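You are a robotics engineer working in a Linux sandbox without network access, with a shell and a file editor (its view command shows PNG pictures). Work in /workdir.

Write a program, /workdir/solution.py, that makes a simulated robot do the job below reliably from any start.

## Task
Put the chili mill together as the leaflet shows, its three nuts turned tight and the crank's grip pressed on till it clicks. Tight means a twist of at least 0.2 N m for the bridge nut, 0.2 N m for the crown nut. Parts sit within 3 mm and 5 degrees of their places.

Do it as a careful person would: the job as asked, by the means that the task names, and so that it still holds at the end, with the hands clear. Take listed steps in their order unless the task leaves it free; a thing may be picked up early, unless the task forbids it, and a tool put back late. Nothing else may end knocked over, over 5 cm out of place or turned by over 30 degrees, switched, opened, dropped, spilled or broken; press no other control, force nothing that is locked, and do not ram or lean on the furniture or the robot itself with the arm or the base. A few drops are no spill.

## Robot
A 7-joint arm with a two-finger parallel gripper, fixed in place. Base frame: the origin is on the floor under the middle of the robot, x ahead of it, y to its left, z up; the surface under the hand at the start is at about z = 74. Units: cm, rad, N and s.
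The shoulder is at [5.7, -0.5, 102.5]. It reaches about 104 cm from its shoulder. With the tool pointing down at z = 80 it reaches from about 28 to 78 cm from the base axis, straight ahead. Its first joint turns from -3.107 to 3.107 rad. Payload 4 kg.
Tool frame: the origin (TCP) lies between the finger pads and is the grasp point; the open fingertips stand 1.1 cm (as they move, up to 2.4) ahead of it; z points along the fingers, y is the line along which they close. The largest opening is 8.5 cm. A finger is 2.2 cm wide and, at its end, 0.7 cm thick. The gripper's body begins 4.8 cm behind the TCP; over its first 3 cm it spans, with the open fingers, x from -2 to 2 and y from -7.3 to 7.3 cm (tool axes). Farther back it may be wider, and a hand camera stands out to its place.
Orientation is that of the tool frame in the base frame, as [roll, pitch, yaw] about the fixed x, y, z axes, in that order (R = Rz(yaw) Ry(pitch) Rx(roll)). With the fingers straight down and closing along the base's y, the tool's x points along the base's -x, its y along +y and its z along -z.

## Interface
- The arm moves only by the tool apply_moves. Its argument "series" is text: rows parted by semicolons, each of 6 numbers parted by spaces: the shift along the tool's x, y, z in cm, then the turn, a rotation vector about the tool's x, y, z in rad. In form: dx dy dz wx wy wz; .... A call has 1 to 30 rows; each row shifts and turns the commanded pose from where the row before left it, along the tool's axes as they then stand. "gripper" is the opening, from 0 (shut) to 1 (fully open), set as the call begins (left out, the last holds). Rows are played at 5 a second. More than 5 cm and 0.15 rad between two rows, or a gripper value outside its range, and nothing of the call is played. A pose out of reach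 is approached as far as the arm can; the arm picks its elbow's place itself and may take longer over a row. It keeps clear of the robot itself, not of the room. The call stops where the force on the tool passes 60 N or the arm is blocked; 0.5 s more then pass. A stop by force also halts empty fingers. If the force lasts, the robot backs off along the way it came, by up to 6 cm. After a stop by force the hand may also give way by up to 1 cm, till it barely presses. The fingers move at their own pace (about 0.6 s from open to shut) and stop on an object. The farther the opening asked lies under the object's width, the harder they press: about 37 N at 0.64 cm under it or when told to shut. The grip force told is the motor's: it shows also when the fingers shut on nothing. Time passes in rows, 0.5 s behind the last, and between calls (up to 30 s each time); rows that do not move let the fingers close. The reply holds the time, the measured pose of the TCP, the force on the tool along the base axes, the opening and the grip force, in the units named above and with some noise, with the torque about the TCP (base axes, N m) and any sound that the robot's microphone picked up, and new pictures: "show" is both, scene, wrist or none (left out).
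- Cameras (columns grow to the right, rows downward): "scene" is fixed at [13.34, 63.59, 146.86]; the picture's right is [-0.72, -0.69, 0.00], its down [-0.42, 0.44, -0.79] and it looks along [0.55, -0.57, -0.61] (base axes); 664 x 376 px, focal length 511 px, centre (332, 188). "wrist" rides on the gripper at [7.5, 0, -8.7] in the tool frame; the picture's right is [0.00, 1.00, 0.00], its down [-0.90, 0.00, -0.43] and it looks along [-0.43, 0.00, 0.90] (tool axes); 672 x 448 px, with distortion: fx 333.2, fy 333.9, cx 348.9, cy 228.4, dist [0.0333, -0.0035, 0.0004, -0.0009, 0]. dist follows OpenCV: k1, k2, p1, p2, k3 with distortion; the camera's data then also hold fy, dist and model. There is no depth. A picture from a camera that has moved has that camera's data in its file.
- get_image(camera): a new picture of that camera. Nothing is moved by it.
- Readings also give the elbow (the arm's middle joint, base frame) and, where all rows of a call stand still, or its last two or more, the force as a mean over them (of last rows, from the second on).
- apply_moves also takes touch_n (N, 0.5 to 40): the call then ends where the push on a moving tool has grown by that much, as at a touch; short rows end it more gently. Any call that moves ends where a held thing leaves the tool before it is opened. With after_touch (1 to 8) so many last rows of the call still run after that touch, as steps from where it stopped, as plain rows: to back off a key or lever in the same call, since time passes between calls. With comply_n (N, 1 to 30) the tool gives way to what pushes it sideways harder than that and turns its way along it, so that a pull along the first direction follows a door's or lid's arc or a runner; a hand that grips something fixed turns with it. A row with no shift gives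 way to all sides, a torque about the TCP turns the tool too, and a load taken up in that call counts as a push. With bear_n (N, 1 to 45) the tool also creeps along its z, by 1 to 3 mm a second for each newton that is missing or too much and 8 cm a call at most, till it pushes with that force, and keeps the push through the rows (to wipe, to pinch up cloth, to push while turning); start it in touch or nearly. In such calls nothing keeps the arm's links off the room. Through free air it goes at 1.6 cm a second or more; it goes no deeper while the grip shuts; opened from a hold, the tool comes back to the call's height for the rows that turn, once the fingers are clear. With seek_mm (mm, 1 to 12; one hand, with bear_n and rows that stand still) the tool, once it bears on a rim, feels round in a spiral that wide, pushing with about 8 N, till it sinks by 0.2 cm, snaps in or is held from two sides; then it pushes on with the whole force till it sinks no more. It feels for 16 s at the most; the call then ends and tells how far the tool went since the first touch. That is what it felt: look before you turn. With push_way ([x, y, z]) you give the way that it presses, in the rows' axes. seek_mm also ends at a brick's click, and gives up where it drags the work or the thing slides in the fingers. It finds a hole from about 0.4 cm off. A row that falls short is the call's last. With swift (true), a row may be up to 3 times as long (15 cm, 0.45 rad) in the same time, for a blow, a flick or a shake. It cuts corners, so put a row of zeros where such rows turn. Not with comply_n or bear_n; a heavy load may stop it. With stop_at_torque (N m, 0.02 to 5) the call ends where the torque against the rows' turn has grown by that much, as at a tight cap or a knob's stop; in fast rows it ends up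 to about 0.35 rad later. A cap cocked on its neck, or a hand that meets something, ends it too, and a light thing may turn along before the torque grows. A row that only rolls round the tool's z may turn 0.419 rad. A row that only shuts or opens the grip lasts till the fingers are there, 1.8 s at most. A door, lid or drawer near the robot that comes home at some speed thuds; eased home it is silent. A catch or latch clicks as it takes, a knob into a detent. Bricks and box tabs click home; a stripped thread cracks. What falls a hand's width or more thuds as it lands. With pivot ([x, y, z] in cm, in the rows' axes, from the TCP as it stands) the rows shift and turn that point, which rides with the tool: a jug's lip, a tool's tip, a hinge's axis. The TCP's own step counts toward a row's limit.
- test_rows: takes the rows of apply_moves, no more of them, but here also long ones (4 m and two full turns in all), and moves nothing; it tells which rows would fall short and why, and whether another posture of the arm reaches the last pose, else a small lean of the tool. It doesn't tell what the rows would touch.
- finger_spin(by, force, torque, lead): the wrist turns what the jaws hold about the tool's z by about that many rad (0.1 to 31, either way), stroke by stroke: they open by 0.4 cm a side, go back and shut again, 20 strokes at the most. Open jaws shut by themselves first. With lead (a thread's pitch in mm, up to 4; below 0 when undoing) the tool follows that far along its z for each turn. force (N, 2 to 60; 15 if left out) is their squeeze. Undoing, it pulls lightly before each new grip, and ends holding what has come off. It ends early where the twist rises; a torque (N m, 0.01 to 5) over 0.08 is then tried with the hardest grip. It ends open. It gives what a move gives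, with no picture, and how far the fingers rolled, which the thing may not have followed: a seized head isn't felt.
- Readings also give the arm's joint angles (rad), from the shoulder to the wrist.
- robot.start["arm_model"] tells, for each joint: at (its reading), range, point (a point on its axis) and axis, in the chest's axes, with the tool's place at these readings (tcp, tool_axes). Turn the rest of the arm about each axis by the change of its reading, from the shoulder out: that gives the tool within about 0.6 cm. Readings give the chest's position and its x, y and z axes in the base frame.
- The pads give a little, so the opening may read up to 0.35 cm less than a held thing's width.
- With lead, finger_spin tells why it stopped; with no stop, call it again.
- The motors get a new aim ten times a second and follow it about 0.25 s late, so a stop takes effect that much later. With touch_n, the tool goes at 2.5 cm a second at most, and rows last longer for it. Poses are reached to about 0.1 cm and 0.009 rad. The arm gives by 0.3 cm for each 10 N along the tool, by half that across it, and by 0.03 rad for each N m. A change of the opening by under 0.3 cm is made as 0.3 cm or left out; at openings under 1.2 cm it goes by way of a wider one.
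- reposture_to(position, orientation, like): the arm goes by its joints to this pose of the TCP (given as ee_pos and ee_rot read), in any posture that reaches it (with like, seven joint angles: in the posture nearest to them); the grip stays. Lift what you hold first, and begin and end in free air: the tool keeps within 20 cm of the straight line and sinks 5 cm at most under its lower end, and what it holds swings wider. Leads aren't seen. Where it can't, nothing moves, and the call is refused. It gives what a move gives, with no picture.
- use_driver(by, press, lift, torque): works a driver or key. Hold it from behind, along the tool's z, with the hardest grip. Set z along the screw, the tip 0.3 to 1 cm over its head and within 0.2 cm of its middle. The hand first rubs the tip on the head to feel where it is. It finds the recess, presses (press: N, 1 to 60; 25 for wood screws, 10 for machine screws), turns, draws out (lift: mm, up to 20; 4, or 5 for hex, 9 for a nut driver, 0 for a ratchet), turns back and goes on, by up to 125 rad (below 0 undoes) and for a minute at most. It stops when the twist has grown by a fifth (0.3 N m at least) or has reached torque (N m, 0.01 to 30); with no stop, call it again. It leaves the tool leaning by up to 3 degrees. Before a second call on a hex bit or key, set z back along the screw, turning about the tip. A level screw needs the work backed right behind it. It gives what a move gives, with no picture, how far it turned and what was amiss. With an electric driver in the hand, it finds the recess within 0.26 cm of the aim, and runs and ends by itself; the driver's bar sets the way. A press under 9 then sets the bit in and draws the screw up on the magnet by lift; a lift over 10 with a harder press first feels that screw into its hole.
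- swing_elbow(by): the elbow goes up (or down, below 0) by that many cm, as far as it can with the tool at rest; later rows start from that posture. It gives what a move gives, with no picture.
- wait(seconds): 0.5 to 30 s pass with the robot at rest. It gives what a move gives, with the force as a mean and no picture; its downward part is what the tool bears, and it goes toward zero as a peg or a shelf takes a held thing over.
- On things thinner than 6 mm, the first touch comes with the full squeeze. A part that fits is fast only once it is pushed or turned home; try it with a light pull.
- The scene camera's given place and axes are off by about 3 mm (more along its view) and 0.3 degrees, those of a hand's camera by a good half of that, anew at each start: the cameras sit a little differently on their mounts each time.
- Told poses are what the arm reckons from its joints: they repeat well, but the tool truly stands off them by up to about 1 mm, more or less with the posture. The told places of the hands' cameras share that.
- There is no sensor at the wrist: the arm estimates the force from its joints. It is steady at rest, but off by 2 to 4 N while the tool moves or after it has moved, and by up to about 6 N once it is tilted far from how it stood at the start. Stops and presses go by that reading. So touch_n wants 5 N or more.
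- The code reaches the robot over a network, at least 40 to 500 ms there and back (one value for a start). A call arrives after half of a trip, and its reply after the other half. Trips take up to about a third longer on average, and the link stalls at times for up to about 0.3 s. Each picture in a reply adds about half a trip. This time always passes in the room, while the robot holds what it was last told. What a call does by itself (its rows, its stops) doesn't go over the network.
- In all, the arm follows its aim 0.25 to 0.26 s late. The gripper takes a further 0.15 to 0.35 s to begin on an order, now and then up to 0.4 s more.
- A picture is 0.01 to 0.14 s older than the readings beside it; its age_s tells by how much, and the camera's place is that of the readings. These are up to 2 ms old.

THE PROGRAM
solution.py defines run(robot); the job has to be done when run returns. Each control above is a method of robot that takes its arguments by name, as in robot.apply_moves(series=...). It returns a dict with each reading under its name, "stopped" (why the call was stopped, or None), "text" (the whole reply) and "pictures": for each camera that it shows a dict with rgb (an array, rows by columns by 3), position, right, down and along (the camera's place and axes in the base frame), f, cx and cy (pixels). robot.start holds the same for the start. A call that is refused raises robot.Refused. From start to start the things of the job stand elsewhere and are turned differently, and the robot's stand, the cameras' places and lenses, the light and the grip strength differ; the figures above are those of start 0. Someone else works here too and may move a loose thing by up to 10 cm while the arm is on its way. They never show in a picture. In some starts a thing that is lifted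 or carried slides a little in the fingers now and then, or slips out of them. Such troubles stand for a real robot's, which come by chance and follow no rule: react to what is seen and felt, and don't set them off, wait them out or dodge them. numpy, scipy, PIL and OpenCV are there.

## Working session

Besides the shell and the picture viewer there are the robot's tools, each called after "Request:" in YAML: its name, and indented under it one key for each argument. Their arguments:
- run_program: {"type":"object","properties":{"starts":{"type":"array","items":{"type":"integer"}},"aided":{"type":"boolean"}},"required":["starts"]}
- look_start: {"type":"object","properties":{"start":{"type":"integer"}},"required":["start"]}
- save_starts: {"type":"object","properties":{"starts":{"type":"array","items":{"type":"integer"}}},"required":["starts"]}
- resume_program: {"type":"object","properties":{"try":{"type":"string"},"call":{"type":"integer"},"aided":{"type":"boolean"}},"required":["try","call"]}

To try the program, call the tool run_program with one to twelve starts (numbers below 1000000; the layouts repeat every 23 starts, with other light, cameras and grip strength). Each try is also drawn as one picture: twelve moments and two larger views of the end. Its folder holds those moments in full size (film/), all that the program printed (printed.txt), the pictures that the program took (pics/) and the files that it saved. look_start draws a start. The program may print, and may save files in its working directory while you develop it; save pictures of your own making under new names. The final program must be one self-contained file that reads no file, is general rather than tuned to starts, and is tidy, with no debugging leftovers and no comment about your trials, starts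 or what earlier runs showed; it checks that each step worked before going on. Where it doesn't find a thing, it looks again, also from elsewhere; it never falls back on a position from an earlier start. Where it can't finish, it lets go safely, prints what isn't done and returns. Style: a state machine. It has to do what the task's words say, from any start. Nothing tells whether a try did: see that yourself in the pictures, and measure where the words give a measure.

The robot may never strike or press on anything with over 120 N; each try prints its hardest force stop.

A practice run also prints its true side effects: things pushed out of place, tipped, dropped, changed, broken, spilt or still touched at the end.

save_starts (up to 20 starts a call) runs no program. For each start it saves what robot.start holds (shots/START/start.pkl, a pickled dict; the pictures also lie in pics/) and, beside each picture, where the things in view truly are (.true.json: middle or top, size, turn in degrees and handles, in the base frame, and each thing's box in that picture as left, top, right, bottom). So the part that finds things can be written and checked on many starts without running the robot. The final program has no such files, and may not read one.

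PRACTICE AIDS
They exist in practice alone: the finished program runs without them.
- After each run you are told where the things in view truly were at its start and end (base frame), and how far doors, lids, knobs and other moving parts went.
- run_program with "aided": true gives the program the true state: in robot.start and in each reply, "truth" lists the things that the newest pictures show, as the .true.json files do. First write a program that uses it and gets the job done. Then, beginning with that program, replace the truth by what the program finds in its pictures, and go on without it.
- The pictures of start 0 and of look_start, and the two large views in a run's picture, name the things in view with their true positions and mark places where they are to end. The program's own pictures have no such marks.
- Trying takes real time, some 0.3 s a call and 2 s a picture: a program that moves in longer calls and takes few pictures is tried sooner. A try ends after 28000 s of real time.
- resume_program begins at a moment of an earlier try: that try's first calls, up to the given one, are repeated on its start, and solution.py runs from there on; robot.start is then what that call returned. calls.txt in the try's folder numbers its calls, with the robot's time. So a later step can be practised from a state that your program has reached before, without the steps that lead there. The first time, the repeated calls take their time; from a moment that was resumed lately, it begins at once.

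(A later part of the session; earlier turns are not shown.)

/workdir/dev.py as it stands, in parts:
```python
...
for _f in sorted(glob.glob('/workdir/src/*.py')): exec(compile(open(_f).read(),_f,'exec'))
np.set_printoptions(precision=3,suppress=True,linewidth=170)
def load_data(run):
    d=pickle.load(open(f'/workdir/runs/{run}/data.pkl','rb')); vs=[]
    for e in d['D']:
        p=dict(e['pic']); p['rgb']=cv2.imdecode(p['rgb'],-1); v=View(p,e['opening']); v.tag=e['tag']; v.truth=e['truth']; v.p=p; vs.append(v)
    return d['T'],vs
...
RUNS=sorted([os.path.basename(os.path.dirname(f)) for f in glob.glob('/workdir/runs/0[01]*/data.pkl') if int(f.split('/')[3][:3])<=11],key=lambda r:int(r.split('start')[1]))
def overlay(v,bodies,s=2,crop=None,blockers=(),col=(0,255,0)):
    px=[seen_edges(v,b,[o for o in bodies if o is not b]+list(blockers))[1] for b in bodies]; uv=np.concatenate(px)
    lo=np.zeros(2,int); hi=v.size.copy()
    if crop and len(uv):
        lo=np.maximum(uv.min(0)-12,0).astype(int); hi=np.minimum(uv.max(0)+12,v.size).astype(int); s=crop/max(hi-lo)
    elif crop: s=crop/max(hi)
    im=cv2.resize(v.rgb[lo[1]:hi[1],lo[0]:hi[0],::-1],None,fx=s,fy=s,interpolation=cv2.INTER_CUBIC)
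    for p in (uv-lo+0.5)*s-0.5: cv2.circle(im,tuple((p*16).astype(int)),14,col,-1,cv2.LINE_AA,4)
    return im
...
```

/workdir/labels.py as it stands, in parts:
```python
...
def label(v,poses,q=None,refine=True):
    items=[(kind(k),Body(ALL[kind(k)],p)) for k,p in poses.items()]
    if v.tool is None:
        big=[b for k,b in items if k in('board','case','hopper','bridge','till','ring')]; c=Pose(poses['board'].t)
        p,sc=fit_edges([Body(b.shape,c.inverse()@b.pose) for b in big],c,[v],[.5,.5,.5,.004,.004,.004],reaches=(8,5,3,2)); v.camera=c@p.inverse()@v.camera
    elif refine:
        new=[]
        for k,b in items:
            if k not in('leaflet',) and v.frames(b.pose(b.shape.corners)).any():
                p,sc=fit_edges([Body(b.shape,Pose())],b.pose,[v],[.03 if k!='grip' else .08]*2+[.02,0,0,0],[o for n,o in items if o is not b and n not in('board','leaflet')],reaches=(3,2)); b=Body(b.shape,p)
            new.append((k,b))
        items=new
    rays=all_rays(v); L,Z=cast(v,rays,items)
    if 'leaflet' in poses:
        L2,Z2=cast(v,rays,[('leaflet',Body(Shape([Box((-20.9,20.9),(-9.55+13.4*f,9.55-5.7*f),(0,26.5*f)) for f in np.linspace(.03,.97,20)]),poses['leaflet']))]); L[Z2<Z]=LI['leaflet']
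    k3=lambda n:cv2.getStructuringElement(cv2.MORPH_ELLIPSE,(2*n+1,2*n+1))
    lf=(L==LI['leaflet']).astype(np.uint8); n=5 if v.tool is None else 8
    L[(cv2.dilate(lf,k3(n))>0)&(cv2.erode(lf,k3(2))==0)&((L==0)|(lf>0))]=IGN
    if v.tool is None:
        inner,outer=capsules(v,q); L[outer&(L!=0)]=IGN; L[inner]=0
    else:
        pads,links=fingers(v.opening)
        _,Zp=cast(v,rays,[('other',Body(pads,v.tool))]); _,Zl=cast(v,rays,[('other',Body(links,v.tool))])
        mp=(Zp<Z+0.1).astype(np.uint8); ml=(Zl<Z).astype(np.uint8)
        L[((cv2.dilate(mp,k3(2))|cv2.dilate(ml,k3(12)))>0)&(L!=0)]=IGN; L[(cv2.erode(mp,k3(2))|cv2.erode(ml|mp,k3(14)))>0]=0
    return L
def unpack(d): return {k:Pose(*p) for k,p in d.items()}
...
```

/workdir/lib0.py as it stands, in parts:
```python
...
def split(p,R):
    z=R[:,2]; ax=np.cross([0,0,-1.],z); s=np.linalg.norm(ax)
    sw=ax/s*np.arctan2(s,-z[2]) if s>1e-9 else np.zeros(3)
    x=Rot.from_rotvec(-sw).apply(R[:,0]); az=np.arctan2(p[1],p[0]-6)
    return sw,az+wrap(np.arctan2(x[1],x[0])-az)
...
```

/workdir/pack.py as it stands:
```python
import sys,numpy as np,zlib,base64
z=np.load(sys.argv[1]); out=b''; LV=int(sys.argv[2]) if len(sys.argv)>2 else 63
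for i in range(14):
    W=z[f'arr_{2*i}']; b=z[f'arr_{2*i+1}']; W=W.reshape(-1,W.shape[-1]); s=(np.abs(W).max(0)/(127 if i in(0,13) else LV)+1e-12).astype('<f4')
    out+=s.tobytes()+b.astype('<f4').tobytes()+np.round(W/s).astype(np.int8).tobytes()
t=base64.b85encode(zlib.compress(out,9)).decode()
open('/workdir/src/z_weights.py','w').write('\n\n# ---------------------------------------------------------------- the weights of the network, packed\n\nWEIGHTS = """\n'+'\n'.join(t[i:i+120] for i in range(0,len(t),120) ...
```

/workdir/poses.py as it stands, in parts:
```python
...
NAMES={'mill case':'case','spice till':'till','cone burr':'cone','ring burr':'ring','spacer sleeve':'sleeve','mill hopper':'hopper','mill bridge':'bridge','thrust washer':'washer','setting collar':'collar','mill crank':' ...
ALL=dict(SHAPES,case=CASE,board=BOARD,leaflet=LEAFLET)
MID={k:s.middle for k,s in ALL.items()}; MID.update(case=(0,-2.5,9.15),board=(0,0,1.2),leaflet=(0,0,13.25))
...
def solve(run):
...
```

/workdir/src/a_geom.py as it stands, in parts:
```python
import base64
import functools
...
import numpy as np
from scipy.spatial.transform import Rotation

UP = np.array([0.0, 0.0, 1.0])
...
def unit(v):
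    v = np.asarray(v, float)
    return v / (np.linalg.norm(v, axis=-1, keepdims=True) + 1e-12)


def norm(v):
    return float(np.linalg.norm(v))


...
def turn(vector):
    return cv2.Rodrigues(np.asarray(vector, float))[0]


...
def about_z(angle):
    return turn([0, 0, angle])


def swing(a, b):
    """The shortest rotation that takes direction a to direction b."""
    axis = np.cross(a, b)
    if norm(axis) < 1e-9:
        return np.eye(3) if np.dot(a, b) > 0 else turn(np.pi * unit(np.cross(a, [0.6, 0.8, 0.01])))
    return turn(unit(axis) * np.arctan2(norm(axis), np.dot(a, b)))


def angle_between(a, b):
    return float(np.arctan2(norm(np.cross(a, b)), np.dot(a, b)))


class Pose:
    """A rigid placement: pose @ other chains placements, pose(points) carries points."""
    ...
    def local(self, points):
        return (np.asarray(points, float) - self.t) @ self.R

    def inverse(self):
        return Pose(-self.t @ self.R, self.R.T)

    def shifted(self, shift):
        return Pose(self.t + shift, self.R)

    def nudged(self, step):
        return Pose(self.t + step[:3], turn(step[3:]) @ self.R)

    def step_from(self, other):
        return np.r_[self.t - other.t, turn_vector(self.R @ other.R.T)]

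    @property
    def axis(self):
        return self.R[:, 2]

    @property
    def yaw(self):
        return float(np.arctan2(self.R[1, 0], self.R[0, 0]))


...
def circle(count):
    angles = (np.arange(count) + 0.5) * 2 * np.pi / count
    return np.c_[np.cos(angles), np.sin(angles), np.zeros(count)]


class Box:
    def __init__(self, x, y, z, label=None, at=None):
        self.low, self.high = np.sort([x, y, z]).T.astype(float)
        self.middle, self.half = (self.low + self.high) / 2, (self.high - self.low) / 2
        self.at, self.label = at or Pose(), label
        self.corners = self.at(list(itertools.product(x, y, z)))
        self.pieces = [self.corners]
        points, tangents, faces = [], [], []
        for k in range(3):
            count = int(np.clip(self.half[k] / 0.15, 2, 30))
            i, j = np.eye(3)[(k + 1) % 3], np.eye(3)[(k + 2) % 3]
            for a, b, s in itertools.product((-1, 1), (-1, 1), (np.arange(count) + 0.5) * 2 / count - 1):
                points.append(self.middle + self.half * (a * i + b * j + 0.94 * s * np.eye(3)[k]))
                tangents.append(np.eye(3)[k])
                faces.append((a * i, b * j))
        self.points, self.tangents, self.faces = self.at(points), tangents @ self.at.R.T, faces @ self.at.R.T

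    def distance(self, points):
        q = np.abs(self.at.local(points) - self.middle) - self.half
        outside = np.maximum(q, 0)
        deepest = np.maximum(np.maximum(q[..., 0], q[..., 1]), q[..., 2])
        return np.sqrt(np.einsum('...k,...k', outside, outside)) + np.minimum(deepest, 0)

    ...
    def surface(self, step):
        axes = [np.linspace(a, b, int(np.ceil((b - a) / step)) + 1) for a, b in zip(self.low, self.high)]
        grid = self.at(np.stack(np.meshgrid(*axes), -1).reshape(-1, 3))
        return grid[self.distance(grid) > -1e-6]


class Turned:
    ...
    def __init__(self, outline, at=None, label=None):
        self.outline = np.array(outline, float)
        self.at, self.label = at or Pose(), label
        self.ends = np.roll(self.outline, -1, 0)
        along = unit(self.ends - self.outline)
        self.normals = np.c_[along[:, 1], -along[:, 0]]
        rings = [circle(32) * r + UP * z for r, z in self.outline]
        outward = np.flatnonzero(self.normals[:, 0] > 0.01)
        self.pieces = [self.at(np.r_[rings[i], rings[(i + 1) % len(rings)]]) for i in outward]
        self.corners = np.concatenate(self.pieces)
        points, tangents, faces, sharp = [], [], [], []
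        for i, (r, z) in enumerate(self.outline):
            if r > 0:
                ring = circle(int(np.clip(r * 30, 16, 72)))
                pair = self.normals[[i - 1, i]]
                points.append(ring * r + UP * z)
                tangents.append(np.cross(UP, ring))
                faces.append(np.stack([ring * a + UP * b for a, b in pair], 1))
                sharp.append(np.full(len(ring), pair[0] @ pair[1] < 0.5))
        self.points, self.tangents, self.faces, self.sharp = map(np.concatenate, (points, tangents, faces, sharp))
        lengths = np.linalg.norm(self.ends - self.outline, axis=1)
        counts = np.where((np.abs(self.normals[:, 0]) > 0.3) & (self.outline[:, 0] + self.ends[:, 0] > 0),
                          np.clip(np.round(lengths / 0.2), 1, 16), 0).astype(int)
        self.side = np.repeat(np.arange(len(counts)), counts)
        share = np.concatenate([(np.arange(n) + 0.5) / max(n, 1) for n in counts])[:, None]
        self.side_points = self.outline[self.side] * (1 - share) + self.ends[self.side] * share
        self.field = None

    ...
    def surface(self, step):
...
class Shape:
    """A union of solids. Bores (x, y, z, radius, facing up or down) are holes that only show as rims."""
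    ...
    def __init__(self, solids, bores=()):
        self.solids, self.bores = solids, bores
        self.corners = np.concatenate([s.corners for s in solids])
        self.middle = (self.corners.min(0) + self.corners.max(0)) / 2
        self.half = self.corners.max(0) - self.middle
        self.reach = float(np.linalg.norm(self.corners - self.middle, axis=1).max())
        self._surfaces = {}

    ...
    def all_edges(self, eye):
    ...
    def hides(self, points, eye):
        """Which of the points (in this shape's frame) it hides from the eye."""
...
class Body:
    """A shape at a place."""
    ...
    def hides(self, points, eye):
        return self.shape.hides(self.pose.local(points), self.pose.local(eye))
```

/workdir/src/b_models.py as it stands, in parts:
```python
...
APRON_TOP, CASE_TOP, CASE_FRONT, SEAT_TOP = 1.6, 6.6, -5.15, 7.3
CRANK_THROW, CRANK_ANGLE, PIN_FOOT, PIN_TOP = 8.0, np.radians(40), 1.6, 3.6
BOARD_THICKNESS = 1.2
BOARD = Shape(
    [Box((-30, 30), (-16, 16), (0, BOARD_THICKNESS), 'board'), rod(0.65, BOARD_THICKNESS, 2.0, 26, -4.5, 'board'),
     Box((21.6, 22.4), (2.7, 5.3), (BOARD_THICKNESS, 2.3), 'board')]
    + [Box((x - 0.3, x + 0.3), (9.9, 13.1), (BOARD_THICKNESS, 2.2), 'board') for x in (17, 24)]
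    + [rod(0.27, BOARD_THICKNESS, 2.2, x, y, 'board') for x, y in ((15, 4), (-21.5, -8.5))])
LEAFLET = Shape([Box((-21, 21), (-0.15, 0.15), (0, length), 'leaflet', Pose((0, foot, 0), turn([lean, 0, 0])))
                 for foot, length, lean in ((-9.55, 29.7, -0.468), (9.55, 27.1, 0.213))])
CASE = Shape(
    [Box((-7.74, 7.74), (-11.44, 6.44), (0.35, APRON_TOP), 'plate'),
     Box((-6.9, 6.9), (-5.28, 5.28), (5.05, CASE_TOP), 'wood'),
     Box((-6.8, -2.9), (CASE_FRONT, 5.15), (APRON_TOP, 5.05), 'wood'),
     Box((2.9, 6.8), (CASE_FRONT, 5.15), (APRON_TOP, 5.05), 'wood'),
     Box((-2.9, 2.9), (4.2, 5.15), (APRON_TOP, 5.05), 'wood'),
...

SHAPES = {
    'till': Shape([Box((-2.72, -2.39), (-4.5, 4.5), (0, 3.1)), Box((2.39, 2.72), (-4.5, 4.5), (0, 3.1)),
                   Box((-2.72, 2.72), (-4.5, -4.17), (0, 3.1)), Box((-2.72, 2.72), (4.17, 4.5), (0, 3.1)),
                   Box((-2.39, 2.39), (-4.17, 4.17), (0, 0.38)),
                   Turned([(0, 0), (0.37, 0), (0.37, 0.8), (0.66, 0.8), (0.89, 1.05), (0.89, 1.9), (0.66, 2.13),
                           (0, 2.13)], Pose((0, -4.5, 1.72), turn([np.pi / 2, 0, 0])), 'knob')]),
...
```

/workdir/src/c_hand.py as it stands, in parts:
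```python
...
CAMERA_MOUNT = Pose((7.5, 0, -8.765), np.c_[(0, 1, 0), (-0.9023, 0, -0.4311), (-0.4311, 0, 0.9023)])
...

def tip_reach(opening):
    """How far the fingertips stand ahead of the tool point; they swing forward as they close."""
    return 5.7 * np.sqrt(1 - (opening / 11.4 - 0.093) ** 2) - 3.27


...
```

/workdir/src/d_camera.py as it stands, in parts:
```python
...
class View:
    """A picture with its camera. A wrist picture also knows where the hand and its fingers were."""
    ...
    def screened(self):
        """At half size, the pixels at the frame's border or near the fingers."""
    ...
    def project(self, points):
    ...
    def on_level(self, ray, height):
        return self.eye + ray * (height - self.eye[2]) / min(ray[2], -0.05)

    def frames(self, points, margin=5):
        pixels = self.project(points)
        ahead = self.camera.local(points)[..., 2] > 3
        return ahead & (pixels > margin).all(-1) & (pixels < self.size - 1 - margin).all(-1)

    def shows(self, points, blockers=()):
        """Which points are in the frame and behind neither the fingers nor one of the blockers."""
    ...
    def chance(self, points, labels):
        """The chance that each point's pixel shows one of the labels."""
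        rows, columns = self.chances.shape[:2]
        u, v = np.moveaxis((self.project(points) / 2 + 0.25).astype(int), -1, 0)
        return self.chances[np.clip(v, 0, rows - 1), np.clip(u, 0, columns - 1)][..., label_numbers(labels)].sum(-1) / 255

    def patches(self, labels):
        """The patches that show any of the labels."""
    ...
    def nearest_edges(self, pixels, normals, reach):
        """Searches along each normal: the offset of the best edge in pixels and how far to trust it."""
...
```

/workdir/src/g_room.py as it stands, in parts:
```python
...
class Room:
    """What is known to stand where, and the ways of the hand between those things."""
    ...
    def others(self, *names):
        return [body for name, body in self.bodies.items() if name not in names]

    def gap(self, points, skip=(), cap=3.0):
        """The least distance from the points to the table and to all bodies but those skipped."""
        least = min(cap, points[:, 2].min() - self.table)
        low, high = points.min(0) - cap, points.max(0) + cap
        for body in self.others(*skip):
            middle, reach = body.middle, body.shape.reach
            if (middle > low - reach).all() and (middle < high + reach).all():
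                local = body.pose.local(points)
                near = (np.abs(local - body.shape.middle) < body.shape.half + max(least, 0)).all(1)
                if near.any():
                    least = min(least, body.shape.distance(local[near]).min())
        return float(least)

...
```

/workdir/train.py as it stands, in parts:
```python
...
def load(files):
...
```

```bash
cd /workdir; pkill -f net1.npz; python - <<'EOF'
s=open('src/a_geom.py').read()
s=s.replace("from scipy.spatial.transform import Rotation","from scipy.spatial import ConvexHull\nfrom scipy.spatial.transform import Rotation")
s=s.replace("        self.corners = np.concatenate([s.corners for s in solids])\n        self.middle","        corners = np.concatenate([s.corners for s in solids])\n        self.corners = corners[ConvexHull(corners).vertices]\n        self.middle")
s=s.replace("        self.pieces = [self.corners]\n","")
s=s.replace("""        rings = [circle(32) * r + UP * z for r, z in self.outline]
        outward = np.flatnonzero(self.normals[:, 0] > 0.01)
        self.pieces = [self.at(np.r_[rings[i], rings[(i + 1) % len(rings)]]) for i in outward]
        self.corners = np.concatenate(self.pieces)
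""","""        self.corners = self.at(np.concatenate([circle(32) * r + UP * z for r, z in self.outline if r > 0]))
""")
s=s.replace("""    def distance(self, points):
        return self.shape.distance(self.pose.local(points))
""","""    @property
    def lowest(self):
        return float(self.pose(self.shape.corners)[:, 2].min())

    def distance(self, points):
        return self.shape.distance(self.pose.local(points))
""")
open('src/a_geom.py','w').write(s)
s=open('src/b_models.py').read()
s=s.replace("SHAPES = {\n","SHAPES = {\n    'board': BOARD, 'leaflet': LEAFLET, 'case': CASE,\n")
s+='''CASE_BLOCK = Shape(CASE.solids[:6])
ROUND = ('cone', 'ring', 'sleeve', 'hopper', 'nut', 'washer', 'collar', 'crown', 'grip')
EITHER_WAY_UP = ('ring', 'sleeve', 'washer', 'collar', 'bridge')
BLIND_BORE = ('crown', 'grip')
PARTS = ('till', 'cone', 'ring', 'sleeve', 'hopper', 'bridge', 'first nut', 'second nut', 'washer', 'collar', 'crank',
         'crown', 'grip')


def kind_of(name):
    return name.split()[-1]


def labels_of(kind):
    return {'till': ('till', 'knob'), 'case': ('plate', 'wood', 'seat')}.get(kind, (kind,))
'''
open('src/b_models.py','w').write(s)
s=open('src/c_hand.py').read()
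s=s.replace('''

def tip_reach''','''PAD_LINES = (((1.1, 4.919, -2.4), (1.1, 4.919, 0.2), 14), ((1.1, 4.398, -2.4), (1.1, 4.398, 0.2), 14),
             ((-1.1, 4.262, -2.4), (-1.1, 4.262, 0.2), 14), ((-0.4, 4.29, 1.1), (0.4, 4.29, 1.1), 5),
             ((1.1, 4.55, -2.709), (1.1, 4.9, -2.709), 4), ((0.9, 4.35, 0.976), (0.9, 4.8, 0.976), 4),
             ((-1.1, 4.33, -2.692), (-1.1, 4.45, -2.692), 2))


def tip_reach''',1)
open('src/c_hand.py','w').write(s)
s=open('dev.py').read()
s=s.replace("np.set_printoptions","np.set_printoptions",1); open('dev.py','w').write(s)
s=open('poses.py').read().replace("ALL=dict(SHAPES,case=CASE,board=BOARD,leaflet=LEAFLET)","ALL=SHAPES"); open('poses.py','w').write(s)
EOF
cat > src/e_fit.py <<'EOF'


# ---------------------------------------------------------------- fitting shapes to the edges in pictures

def seen_edges(view, body, blockers=()):
    """The edge points of a body that the view shows, and their tangents."""
    eye = body.pose.local(view.eye)
    points, tangents, shown = body.shape.all_edges(eye)
    shown &= view.frames(body.pose(points))
    shown[shown] = ~body.shape.hides(points[shown], eye)
    shown[shown] = view.shows(body.pose(points[shown]), blockers)
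    return body.pose(points[shown]), tangents[shown] @ body.pose.R.T


def edge_normals(view, points, tangents):
    pixels = view.project(points)
    return pixels, unit(view.project(points + 0.01 * tangents) - pixels)[:, ::-1] * (1, -1)


def match_edges(view, points, tangents, pivot, reach):
    """For each edge point: its pixel offset, the trust in it, and how it follows a nudge about the pivot."""
    if not len(points):
        return np.zeros(0), np.zeros(0), np.zeros((0, 6))
    pixels, normals = edge_normals(view, points, tangents)
    slopes = np.stack([((view.project(points + 0.01 * e) - pixels) * normals).sum(1) / 0.01 for e in np.eye(3)], 1)
    return (*view.nearest_edges(pixels, normals, reach), np.c_[slopes, np.cross(points - pivot, slopes)])


def pull_to_edges(edges_at, pose, spread, reaches, axes=None):
    """Moves a pose till the edges that edges_at(pose) lists, as (view, points, tangents), lie on those in the views.

    spread is how far the pose may be off: three shifts and three turns along the axes (those of the base if None).
    Returns the pose and the share of the edges that the pictures bear out.
    """
    frame = np.kron(np.eye(2), np.eye(3) if axes is None else axes)
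    stiffness = frame @ np.diag(1 / np.maximum(spread, 1e-5) ** 2) @ frame.T
    first, share = pose, 0.0
    for reach in reaches:
        matches = [match_edges(*edges, pose.t, reach) for edges in edges_at(pose)]
        offsets, trust, slopes = map(np.concatenate, zip(*matches))
        step, drift = np.zeros(6), pose.step_from(first)
        for width in np.geomspace(0.6, 0.25, 5) * reach:
            weights = 0.5 * trust / (1 + ((offsets - slopes @ step) / width) ** 2) ** 2
            step = np.linalg.solve(slopes.T @ (slopes * weights[:, None]) + stiffness,
                                   slopes.T @ (weights * offsets) - stiffness @ drift)
        pose = pose.nudged(step)
        share = float((trust * np.exp(-((offsets - slopes @ step) / 0.9) ** 2)).sum() / (len(trust) + 5))
    return pose, share


def fit_edges(bodies, views, spread, blockers=(), reaches=(6, 4, 2.5, 2), axes=None):
    """Moves the bodies as one, about the middle of the first, onto the edges in the views. Gives the first's pose."""
    pivot = Pose(bodies[0].middle)
    riding = [Body(body.shape, pivot.inverse() @ body.pose) for body in bodies]

    def edges_at(pose):
        placed = [Body(body.shape, pose @ body.pose) for body in riding]
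        return [(view, *seen_edges(view, body, [b for b in placed if b is not body] + list(blockers)))
                for view in views for body in placed]

    pose, share = pull_to_edges(edges_at, pivot, spread, reaches, axes)
    return pose @ riding[0].pose, share


def camera_correction(views):
    """How the hand camera really sits on its mount, told by the edges of the open finger pads."""
    view = copy.copy(views[0])
    view.tones, view.camera = np.mean([v.tones for v in views], axis=0), CAMERA_MOUNT
    lines = [(np.linspace(a, b, count) * flip, np.tile(unit(np.subtract(b, a)) * flip, (count, 1)))
             for a, b, count in PAD_LINES for flip in ((1, 1, 1), (1, -1, 1))]
    points, tangents = map(np.concatenate, zip(*lines))
    shifts = np.array(list(itertools.product(np.arange(-0.72, 0.73, 0.06), repeat=3)))
    pixels = view.project(points + shifts[:, None]).astype(np.float32)
    normals = edge_normals(view, points, tangents)[1].astype(np.float32)
    steps = np.subtract(*[cv2.remap(view.tones, pixels + side * normals, None, cv2.INTER_LINEAR) for side in (1, -1)])
    rough = Pose(shifts[np.minimum(np.linalg.norm(steps, axis=2), 0.3).mean(1).argmax()])
    pose, _ = pull_to_edges(lambda p: [(view, p(points), tangents)], rough, [0.2] * 3 + [0.002] * 3, (3, 2, 2))
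    return CAMERA_MOUNT.inverse() @ pose.inverse() @ CAMERA_MOUNT


# ---------------------------------------------------------------- fitting shapes to labelled outlines

def miss(view, patch, point):
    return norm(np.cross(patch.ray, point - view.eye))


def patches_at(view, kind, point, slack=0.0):
    """The patches of that kind which may belong to a thing whose middle is at the point."""
    shape = SHAPES[kind]
    near = sorted((p for p in view.patches(labels_of(kind)) if miss(view, p, point) < shape.reach + slack),
                  key=lambda p: miss(view, p, point))
    if kind == 'nut':
        return near[:1]
    return [p for p in near if p.area > 0.12 * max(other.area for other in near)]


def touching_planes(view, patches, point):
    """Planes through the eye that touch the patches: rows of normal, offset, tolerance and whether it may be cut."""
    rays, cut = np.concatenate([p.rays for p in patches]), np.concatenate([p.cut for p in patches])
    middle = unit(rays.mean(0))
    ways = circle(14) @ swing(UP, middle).T
    extent = rays / (rays @ middle)[:, None] @ ways.T
    normals = unit(ways - extent.max(0)[:, None] * middle)
    tolerance = 0.03 + norm(point - view.eye) / view.focal[0] + (0 if view.tool else 0.4)
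    return np.c_[normals, normals @ view.eye, np.full(len(ways), tolerance), cut[extent.argmax(0)]]


def fit_outline(shape, rotations, planes, guess, spread=30.0, axes=None):
    """For each rotation, the pose in which the shape best touches the planes, and its cost.

    guess and spread tell where the shape's middle is thought to be, along the axes.
    """
    normals, offsets, widths, loose = planes[:, :3], planes[:, 3], planes[:, 4], planes[:, 5] > 0
    corners = (shape.corners - shape.middle).astype(np.float32)
    reach = np.concatenate([(corners @ (normals @ some).swapaxes(1, 2).astype(np.float32)).max(1)
                            for some in np.array_split(rotations, len(rotations) // 100 + 1)])
    wanted = offsets - reach - normals @ guess
    axes = np.eye(3) if axes is None else axes
    stiffness = axes @ np.diag(np.ones(3) / np.square(spread)) @ axes.T
    weights = np.where(loose, 0.03, 1.0) / widths ** 2 * np.ones_like(wanted)
    outer = (normals[:, :, None] * normals[:, None]).reshape(-1, 9)
    for _ in range(7):
        shifts = np.linalg.solve((weights @ outer).reshape(-1, 3, 3) + stiffness, ((weights * wanted) @ normals)[..., None])[..., 0]
        errors = (shifts @ normals.T - wanted) / widths
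        share = np.where(loose & (errors > 0), 0.03, 1.0)
        weights = share / (1 + (errors / 1.5) ** 2) / widths ** 2
    costs = (share * np.log1p((errors / 1.5) ** 2)).sum(1) + 0.4 * np.einsum('hi,ij,hj->h', shifts, stiffness, shifts)
    return guess + shifts - rotations @ shape.middle, costs


@functools.lru_cache(None)
def attitudes(kind):
    """The orientations in which a thing of that kind may lie."""
    def leaning(tilts, step):
        return [turn(tilt * way) for tilt in tilts for way in circle(max(1, round(2 * np.pi * np.sin(tilt) / step)))]

    if kind in ROUND:
        return np.array(leaning(np.radians(np.arange(0, 91 if kind in EITHER_WAY_UP else 181, 7.5)), 0.14))
    yaws = [about_z(angle) for angle in np.radians(np.arange(0, 360, 6))]
    if kind in ('case', 'leaflet'):
        return np.array(yaws)
    long_side = np.eye(3)[SHAPES[kind].half.argmax()]
    rolled = [turn(angle * long_side) for angle in np.radians(np.arange(45, 316, 22.5))]
    return np.array([yaw @ lean for yaw in yaws for lean in leaning(np.radians([0, 8, 16, 24]), 0.19) + rolled])


def likeness(kind, pose, views, blockers=()):
    """How much of the thing the views should show at that pose, in views' worth, and how well their labels agree."""
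    body = Body(CASE_BLOCK if kind == 'case' else SHAPES[kind], pose)
    inside = body.shape.surface(0.4 if body.shape.reach < 4 else round(body.shape.reach / 10, 1))
    inside = pose(inside[::len(inside) // 60 + 1] * 0.94 + body.shape.middle * 0.06)
    labels = labels_of(kind) + ('bore',) + ('rods',) * (kind == 'case')
    chances = np.concatenate([view.chance(inside[view.shows(inside, blockers)], labels) for view in views])
    return len(chances) / len(inside), float(chances.sum() / (len(chances) + 2))


def telltale(kind, pose, views):
    """Evidence, from -1 to 1, that the thing is this way round: its one bore, its knob or its wooden top."""
    marks = {'crown': ((0, 0, 0), -UP, 'bore'), 'grip': ((0, 0, 0), -UP, 'bore'),
             'crank': ((0, 0, PIN_FOOT), UP, 'bore'), 'till': ((0, -6.0, 2.2), UP, 'knob'),
             'case': ((0, 4.3, CASE_TOP), UP, 'wood')}
    if kind not in marks:
        return 0.0
    spot, facing, label = marks[kind]
    points = pose(spot + 0.12 * circle(4))
    weights = np.array([max(0, unit(v.eye - points[0]) @ pose.R @ facing - 0.25) * v.shows(points).all() for v in views])
    votes = np.array([2 * v.chance(points, (label,)).max() - 1 for v in views])
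    return float(weights @ votes / (weights.sum() + 0.15))
EOF
sed -i 's/^import base64$/import base64\nimport copy/' src/a_geom.py
cat > src/h_sight.py <<'EOF'


# ---------------------------------------------------------------- finding things

def find_board(views, table):
    """The board's pose, from the rectangle that best covers the board's pixels; None if there is none."""
    cell = 1.5
    ticks = np.arange(-120, 120.1, cell)
    grid = np.stack([*np.meshgrid(ticks, ticks), np.full((len(ticks),) * 2, table + BOARD_THICKNESS)], -1)
    evidence, seen = 0.0, 0.0
    for view in views:
        u, v = np.moveaxis(np.clip(view.project(grid), 0, view.size - 2).astype(int) // 2, -1, 0)
        shown = view.frames(grid) & (view.screened[v, u] == 0)
        evidence += shown * (view.chance(grid, ('board',)) - 0.6 * view.chance(grid, ('other',)))
        seen += shown
    evidence = evidence / np.maximum(seen, 1)
    around = grid[:47, :47] - grid[23, 23]
    best = (0.2, None)
    for yaw in np.radians(np.arange(0, 180, 3)):
        kernel = np.clip((BOARD.half - np.abs(around @ about_z(yaw)))[..., :2].min(-1) / cell + 0.5, 0, 1)
        scores = cv2.filter2D(evidence, -1, kernel / kernel.sum(), borderType=cv2.BORDER_CONSTANT)
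        if scores.max() > best[0]:
            middle = grid.reshape(-1, 3)[scores.argmax()] - UP * BOARD_THICKNESS
            best = (scores.max(), Pose(middle, about_z(yaw + np.pi * (about_z(yaw)[:, 1] @ middle < 0))))
    return best[1]


class Finder:
    """Tells from pictures where things lie in the room."""

    def __init__(self, room):
        self.room = room

    def spots(self, kind, views, taken):
        """The likeliest places of a thing's middle, best first, leaving out what the taken bodies explain."""
        shape, board = SHAPES[kind], self.room.bodies['board'].pose
        height = self.room.table + 0.6 + {'case': 4.0, 'leaflet': 13.0}.get(kind, shape.half[2])
        full = 2.0 * np.prod(np.sort(shape.half)[1:]) if kind != 'crank' else 8.0
        marks = [(view, patch) for view in views for patch in view.patches(labels_of(kind))
                 if not any(miss(view, patch, body.middle) < body.shape.reach * 0.8 for body in taken)]
        found = []
        for view, patch in marks:
            spot = view.on_level(patch.ray, height)
            if (np.abs(board.local(spot)[:2]) < BOARD.half[:2] + (40 if kind == 'leaflet' else 28)).all():
                support = {}
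                for other, seen in marks:
                    if miss(other, seen, spot) < 0.5 * shape.reach + 0.9:
                        area = seen.area * (other.camera.local(spot)[2] / other.focal[0]) ** 2
                        support[other] = max(support.get(other, 0), min(area / full, 1))
                absent = sum(v.frames(spot, 30) and v not in support for v in views)
                found.append((sum(support.values()) - 0.15 * absent, spot))
        spots = []
        for score, spot in sorted(found, key=lambda f: -f[0]):
            if score > 0.1 and all(norm(spot - other) > shape.reach + 0.6 for other in spots):
                spots.append(spot)
        return spots[:4]

    def outline_poses(self, kind, views, spot):
        """The few distinct poses that fit the thing's outlines best, with their costs."""
        shape, rotations = CASE_BLOCK if kind == 'case' else SHAPES[kind], attitudes(kind)
        tilts = np.arccos(np.clip(rotations[:, 2, 2], -1, 1))
        standing = {'case': (self.room.table + BOARD_THICKNESS + 0.35, 0.1), 'leaflet': (self.room.table, 0.1)}
        floor, play = standing.get(kind, (self.room.table + 0.9, 0.6))
        for slack in (0.9, 0.0):
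            planes = [touching_planes(v, patches, spot) for v in views if (patches := patches_at(v, kind, spot, slack))]
            if not planes:
                return []
            planes = np.vstack(sorted(planes, key=lambda p: p[0, 4] * (1 + 4 * p[:, 5].mean()))[:5])
            origins, costs = fit_outline(shape, rotations, np.r_[planes, [[0, 0, -1, -floor, play, 0]]], spot)
            costs = (costs + 0.7 * (tilts > 0.01) + 0.5 * (tilts > 0.7)) / (4 + (planes[:, 5] == 0).sum())
            spot = origins[costs.argmin()] + rotations[costs.argmin()] @ shape.middle
        poses, left = [], costs < costs.min() + 0.3
        while left.any() and len(poses) < 4:
            k = np.flatnonzero(left)[costs[left].argmin()]
            poses.append((Pose(origins[k], rotations[k]), costs[k]))
            alike = rotations[:, :, 2] @ rotations[k][:, 2] if kind in ROUND else (np.einsum('hij,ij->h', rotations, rotations[k]) - 1) / 2
            left &= (alike < np.cos(0.3)) | ((tilts < 0.01) & (tilts[k] > 0.01) & (kind in ROUND))
        return poses

    def level(self, kind, pose):
        """The pose made exactly level, or exactly lying, if it is nearly so on the table or the board; else None."""
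        shape = SHAPES[kind]
        tilt = angle_between(pose.axis, UP)
        quarter = round(tilt / (np.pi / 2))
        if abs(tilt - quarter * np.pi / 2) * 2 * shape.reach > 0.55 or (quarter == 1 and kind not in ROUND):
            return None
        rotation = swing(pose.axis, (UP, unit(pose.axis * (1, 1, 0)), -UP)[quarter]) @ pose.R
        return Pose(pose(shape.middle) - rotation @ shape.middle, rotation)

    def refine(self, kind, pose, views, blockers, reaches=(6, 4, 2.5, 2)):
        shape = SHAPES[kind]
        if kind == 'leaflet':
            return pose, 0.5
        sway = 0.02 if kind == 'case' else 0.1
        pose, share = fit_edges([Body(shape, pose)], views, [0.3, 0.3, 0.2, sway, sway, 0.1], blockers, reaches)
        level = self.level(kind, pose)
        if level is not None:
            body = Body(shape, level)
            floor = self.room.floor_at(body.middle)
            if abs(body.lowest - floor) < 0.3:
                body.pose = level.shifted(UP * (floor - body.lowest))
            level, agreed = fit_edges([body], views, [0.1, 0.1, 0.02, 0, 0, 0.05], blockers, (3, 2))
            if agreed > share - 0.06:
                return level, max(agreed, share) + 0.04
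        return pose, share

    def estimate(self, name, views, spot):
        """The pose of the thing near that spot and how sure that is, from 0 to about 1; (None, 0) if it is not there."""
        kind, best = kind_of(name), (None, 0.0)
        blockers = [b for b in self.room.others(name, 'leaflet') if norm(b.middle - spot) < 25 or b.shape is BOARD]
        for pose, cost in self.outline_poses(kind, views, spot):
            middle = pose(SHAPES[kind].middle)
            near = [v for v in views if v.tool and v.frames(pose(SHAPES[kind].corners)).any()]
            near = sorted(near, key=lambda v: norm(v.eye - middle) + 30 * (not v.shows(middle[None])[0]))[:3]
            pose, share = self.refine(kind, pose, near, blockers) if near else (pose, 0.3)
            shown, agreed = likeness(kind, pose, views, blockers)
            merit = share + 0.8 * agreed + 0.25 * telltale(kind, pose, views) - 0.5 * cost
            if agreed > 0.45 and shown > 0.3 and merit > best[1]:
                best = (pose, merit)
        return best

    def search(self, name, views):
        """Looks for the thing anywhere in the views and enters it in the room. Returns whether it was found."""
        kind = kind_of(name)
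        self.room.bodies.pop(name, None)
        twins = [body for other, body in self.room.bodies.items() if kind_of(other) == kind]
        best = (None, 0.45)
        for spot in self.spots(kind, views, twins):
            pose, merit = self.estimate(name, views, spot)
            if merit > best[1] and all(norm(pose(twin.shape.middle) - twin.middle) > 1.2 for twin in twins):
                best = (pose, merit)
            if best[1] > 1.0:
                break
        if best[0] is not None:
            self.room.bodies[name] = Body(SHAPES[kind], best[0])
        return best[0] is not None
EOF
python - <<'EOF'
s=open('/workdir/src/g_room.py').read()
s=s.replace('''    def gap(self''','''    def floor_at(self, point):
        """The height of the board or the table under a point."""
        board = self.bodies['board'].pose
        return self.table + BOARD_THICKNESS * bool((np.abs(board.local(point)[:2]) < BOARD.half[:2]).all())

    def gap(self''',1)
open('/workdir/src/g_room.py','w').write(s)
s=open('/workdir/dev.py').read()
s=s.replace("px=[seen_edges(v,b,[o for o in bodies if o is not b]+list(blockers))[1] for b in bodies]","px=[v.project(seen_edges(v,b,[o for o in bodies if o is not b]+list(blockers))[0]) for b in bodies]")
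open('/workdir/dev.py','w').write(s)
s=open('/workdir/labels.py').read()
s=s.replace("""c=Pose(poses['board'].t)
        p,sc=fit_edges([Body(b.shape,c.inverse()@b.pose) for b in big],c,[v],[.5,.5,.5,.004,.004,.004],reaches=(8,5,3,2)); v.camera=c@p.inverse()@v.camera""","""c=big[0].pose
        p,sc=fit_edges(big,[v],[.5,.5,.5,.004,.004,.004],reaches=(8,5,3,2)); v.camera=c@p.inverse()@v.camera""").replace("fit_edges([Body(b.shape,Pose())],b.pose,[v]","fit_edges([b],[v]")
open('/workdir/labels.py','w').write(s)
EOF
cat > tsurvey.py <<'EOF'
from labels import *
def perr(kind,p,q):
    sh=SHAPES[kind]; d=norm(p(sh.middle)-q(sh.middle))
    a=angle_between(p.axis,q.axis)
    if kind in EITHER_WAY_UP: a=min(a,np.pi-a)
    if kind not in ROUND:
        b=angle_between(p.R[:,0],q.R[:,0]); a=max(a,min(b,np.pi-b) if kind=='bridge' else b)
    return d,np.degrees(a)
if __name__=='__main__':
  for r in [RUNS[i] for i in eval(sys.argv[1])]:
    t0=time.time(); T,vs=load_data(r); P=unpack(pickle.load(open(f'runs/{r}/poses.pkl','rb'))[3]); n=int(r.split('start')[1])
    s=pickle.load(open(f'shots/{n}/start.pkl','rb')); first=[View(s['pictures']['scene']),View(s['pictures']['wrist'],8.5)]
    b0=find_board(first,74); c=camera_correction(vs[:6])
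    for v in vs[:6]: v.camera=v.told@c
    views=vs[:6]+first[:1]; room=Room(None); b=find_board(vs[:6],74); b,sh=fit_edges([Body(BOARD,b)],vs[:6],[1,1,.3,0,0,.05],reaches=(12,8,4,2)); room.bodies['board']=Body(BOARD,b); F=Finder(room)
    out=[f"board0 {perr('board',b0,P['board'])[0]:.0f}" if b0 else 'NOBOARD','board %.2f %.1f'%perr('board',b,P['board'])]; worst=[0,0]
    for name in ('leaflet','case')+PARTS:
        k=kind_of(name)
        if not F.search(name,views): out.append(name+' MISSING'); continue
        d,a=min(perr(k,room.bodies[name].pose,P[q]) for q in (['nutA','nutB'] if k=='nut' else [k]))
        if d>(0.25 if k!='leaflet' else 1.5) or a>6: out.append(f'{name} {d:.2f} {a:.0f}')
    print(r,f'{time.time()-t0:.1f}s','; '.join(out),flush=True)
EOF
sleep 400; python pack.py net2.npz; tail -n 1 train2.log; OPENBLAS_NUM_THREADS=1 python tsurvey.py "range(3)"
```

```text
114783
7500 812 0.2677 [89, 91, 78, 82, 80, 63, 33, 76, 43, 40, 64, 48, 93, 88, 50, 73, 71, 38, 82, 86, 54]
010_start0 6.4s board0 1; board 0.21 0.2; leaflet MISSING; till 0.47 23; sleeve 0.43 10; first nut 0.32 18; second nut 0.40 31; crown 0.56 0; grip 0.21 179
009_start1 7.4s board0 1; board 0.31 0.4; leaflet MISSING; cone MISSING; collar MISSING; crown 0.25 0; grip 0.27 2
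010_start2 5.7s board0 1; board 0.07 0.1; cone MISSING; first nut 0.75 33
```

```bash
cd /workdir; pgrep -af train.py; tail -n 2 train2.log; wc -l src/*.py
```

```text
12500 1322 0.2197 [91, 92, 83, 77, 84, 60, 41, 83, 41, 57, 68, 66, 91, 86, 57, 64, 79, 53, 84, 81, 58]
13000 1376 0.2134 [92, 93, 86, 80, 82, 68, 39, 83, 54, 51, 69, 59, 92, 78, 59, 74, 79, 57, 88, 89, 59]
   292 src/a_geom.py
    71 src/b_models.py
    53 src/c_hand.py
   177 src/d_camera.py
   168 src/e_fit.py
   124 src/f_arm.py
    84 src/g_room.py
   136 src/h_sight.py
   963 src/z_weights.py
  2068 total
```

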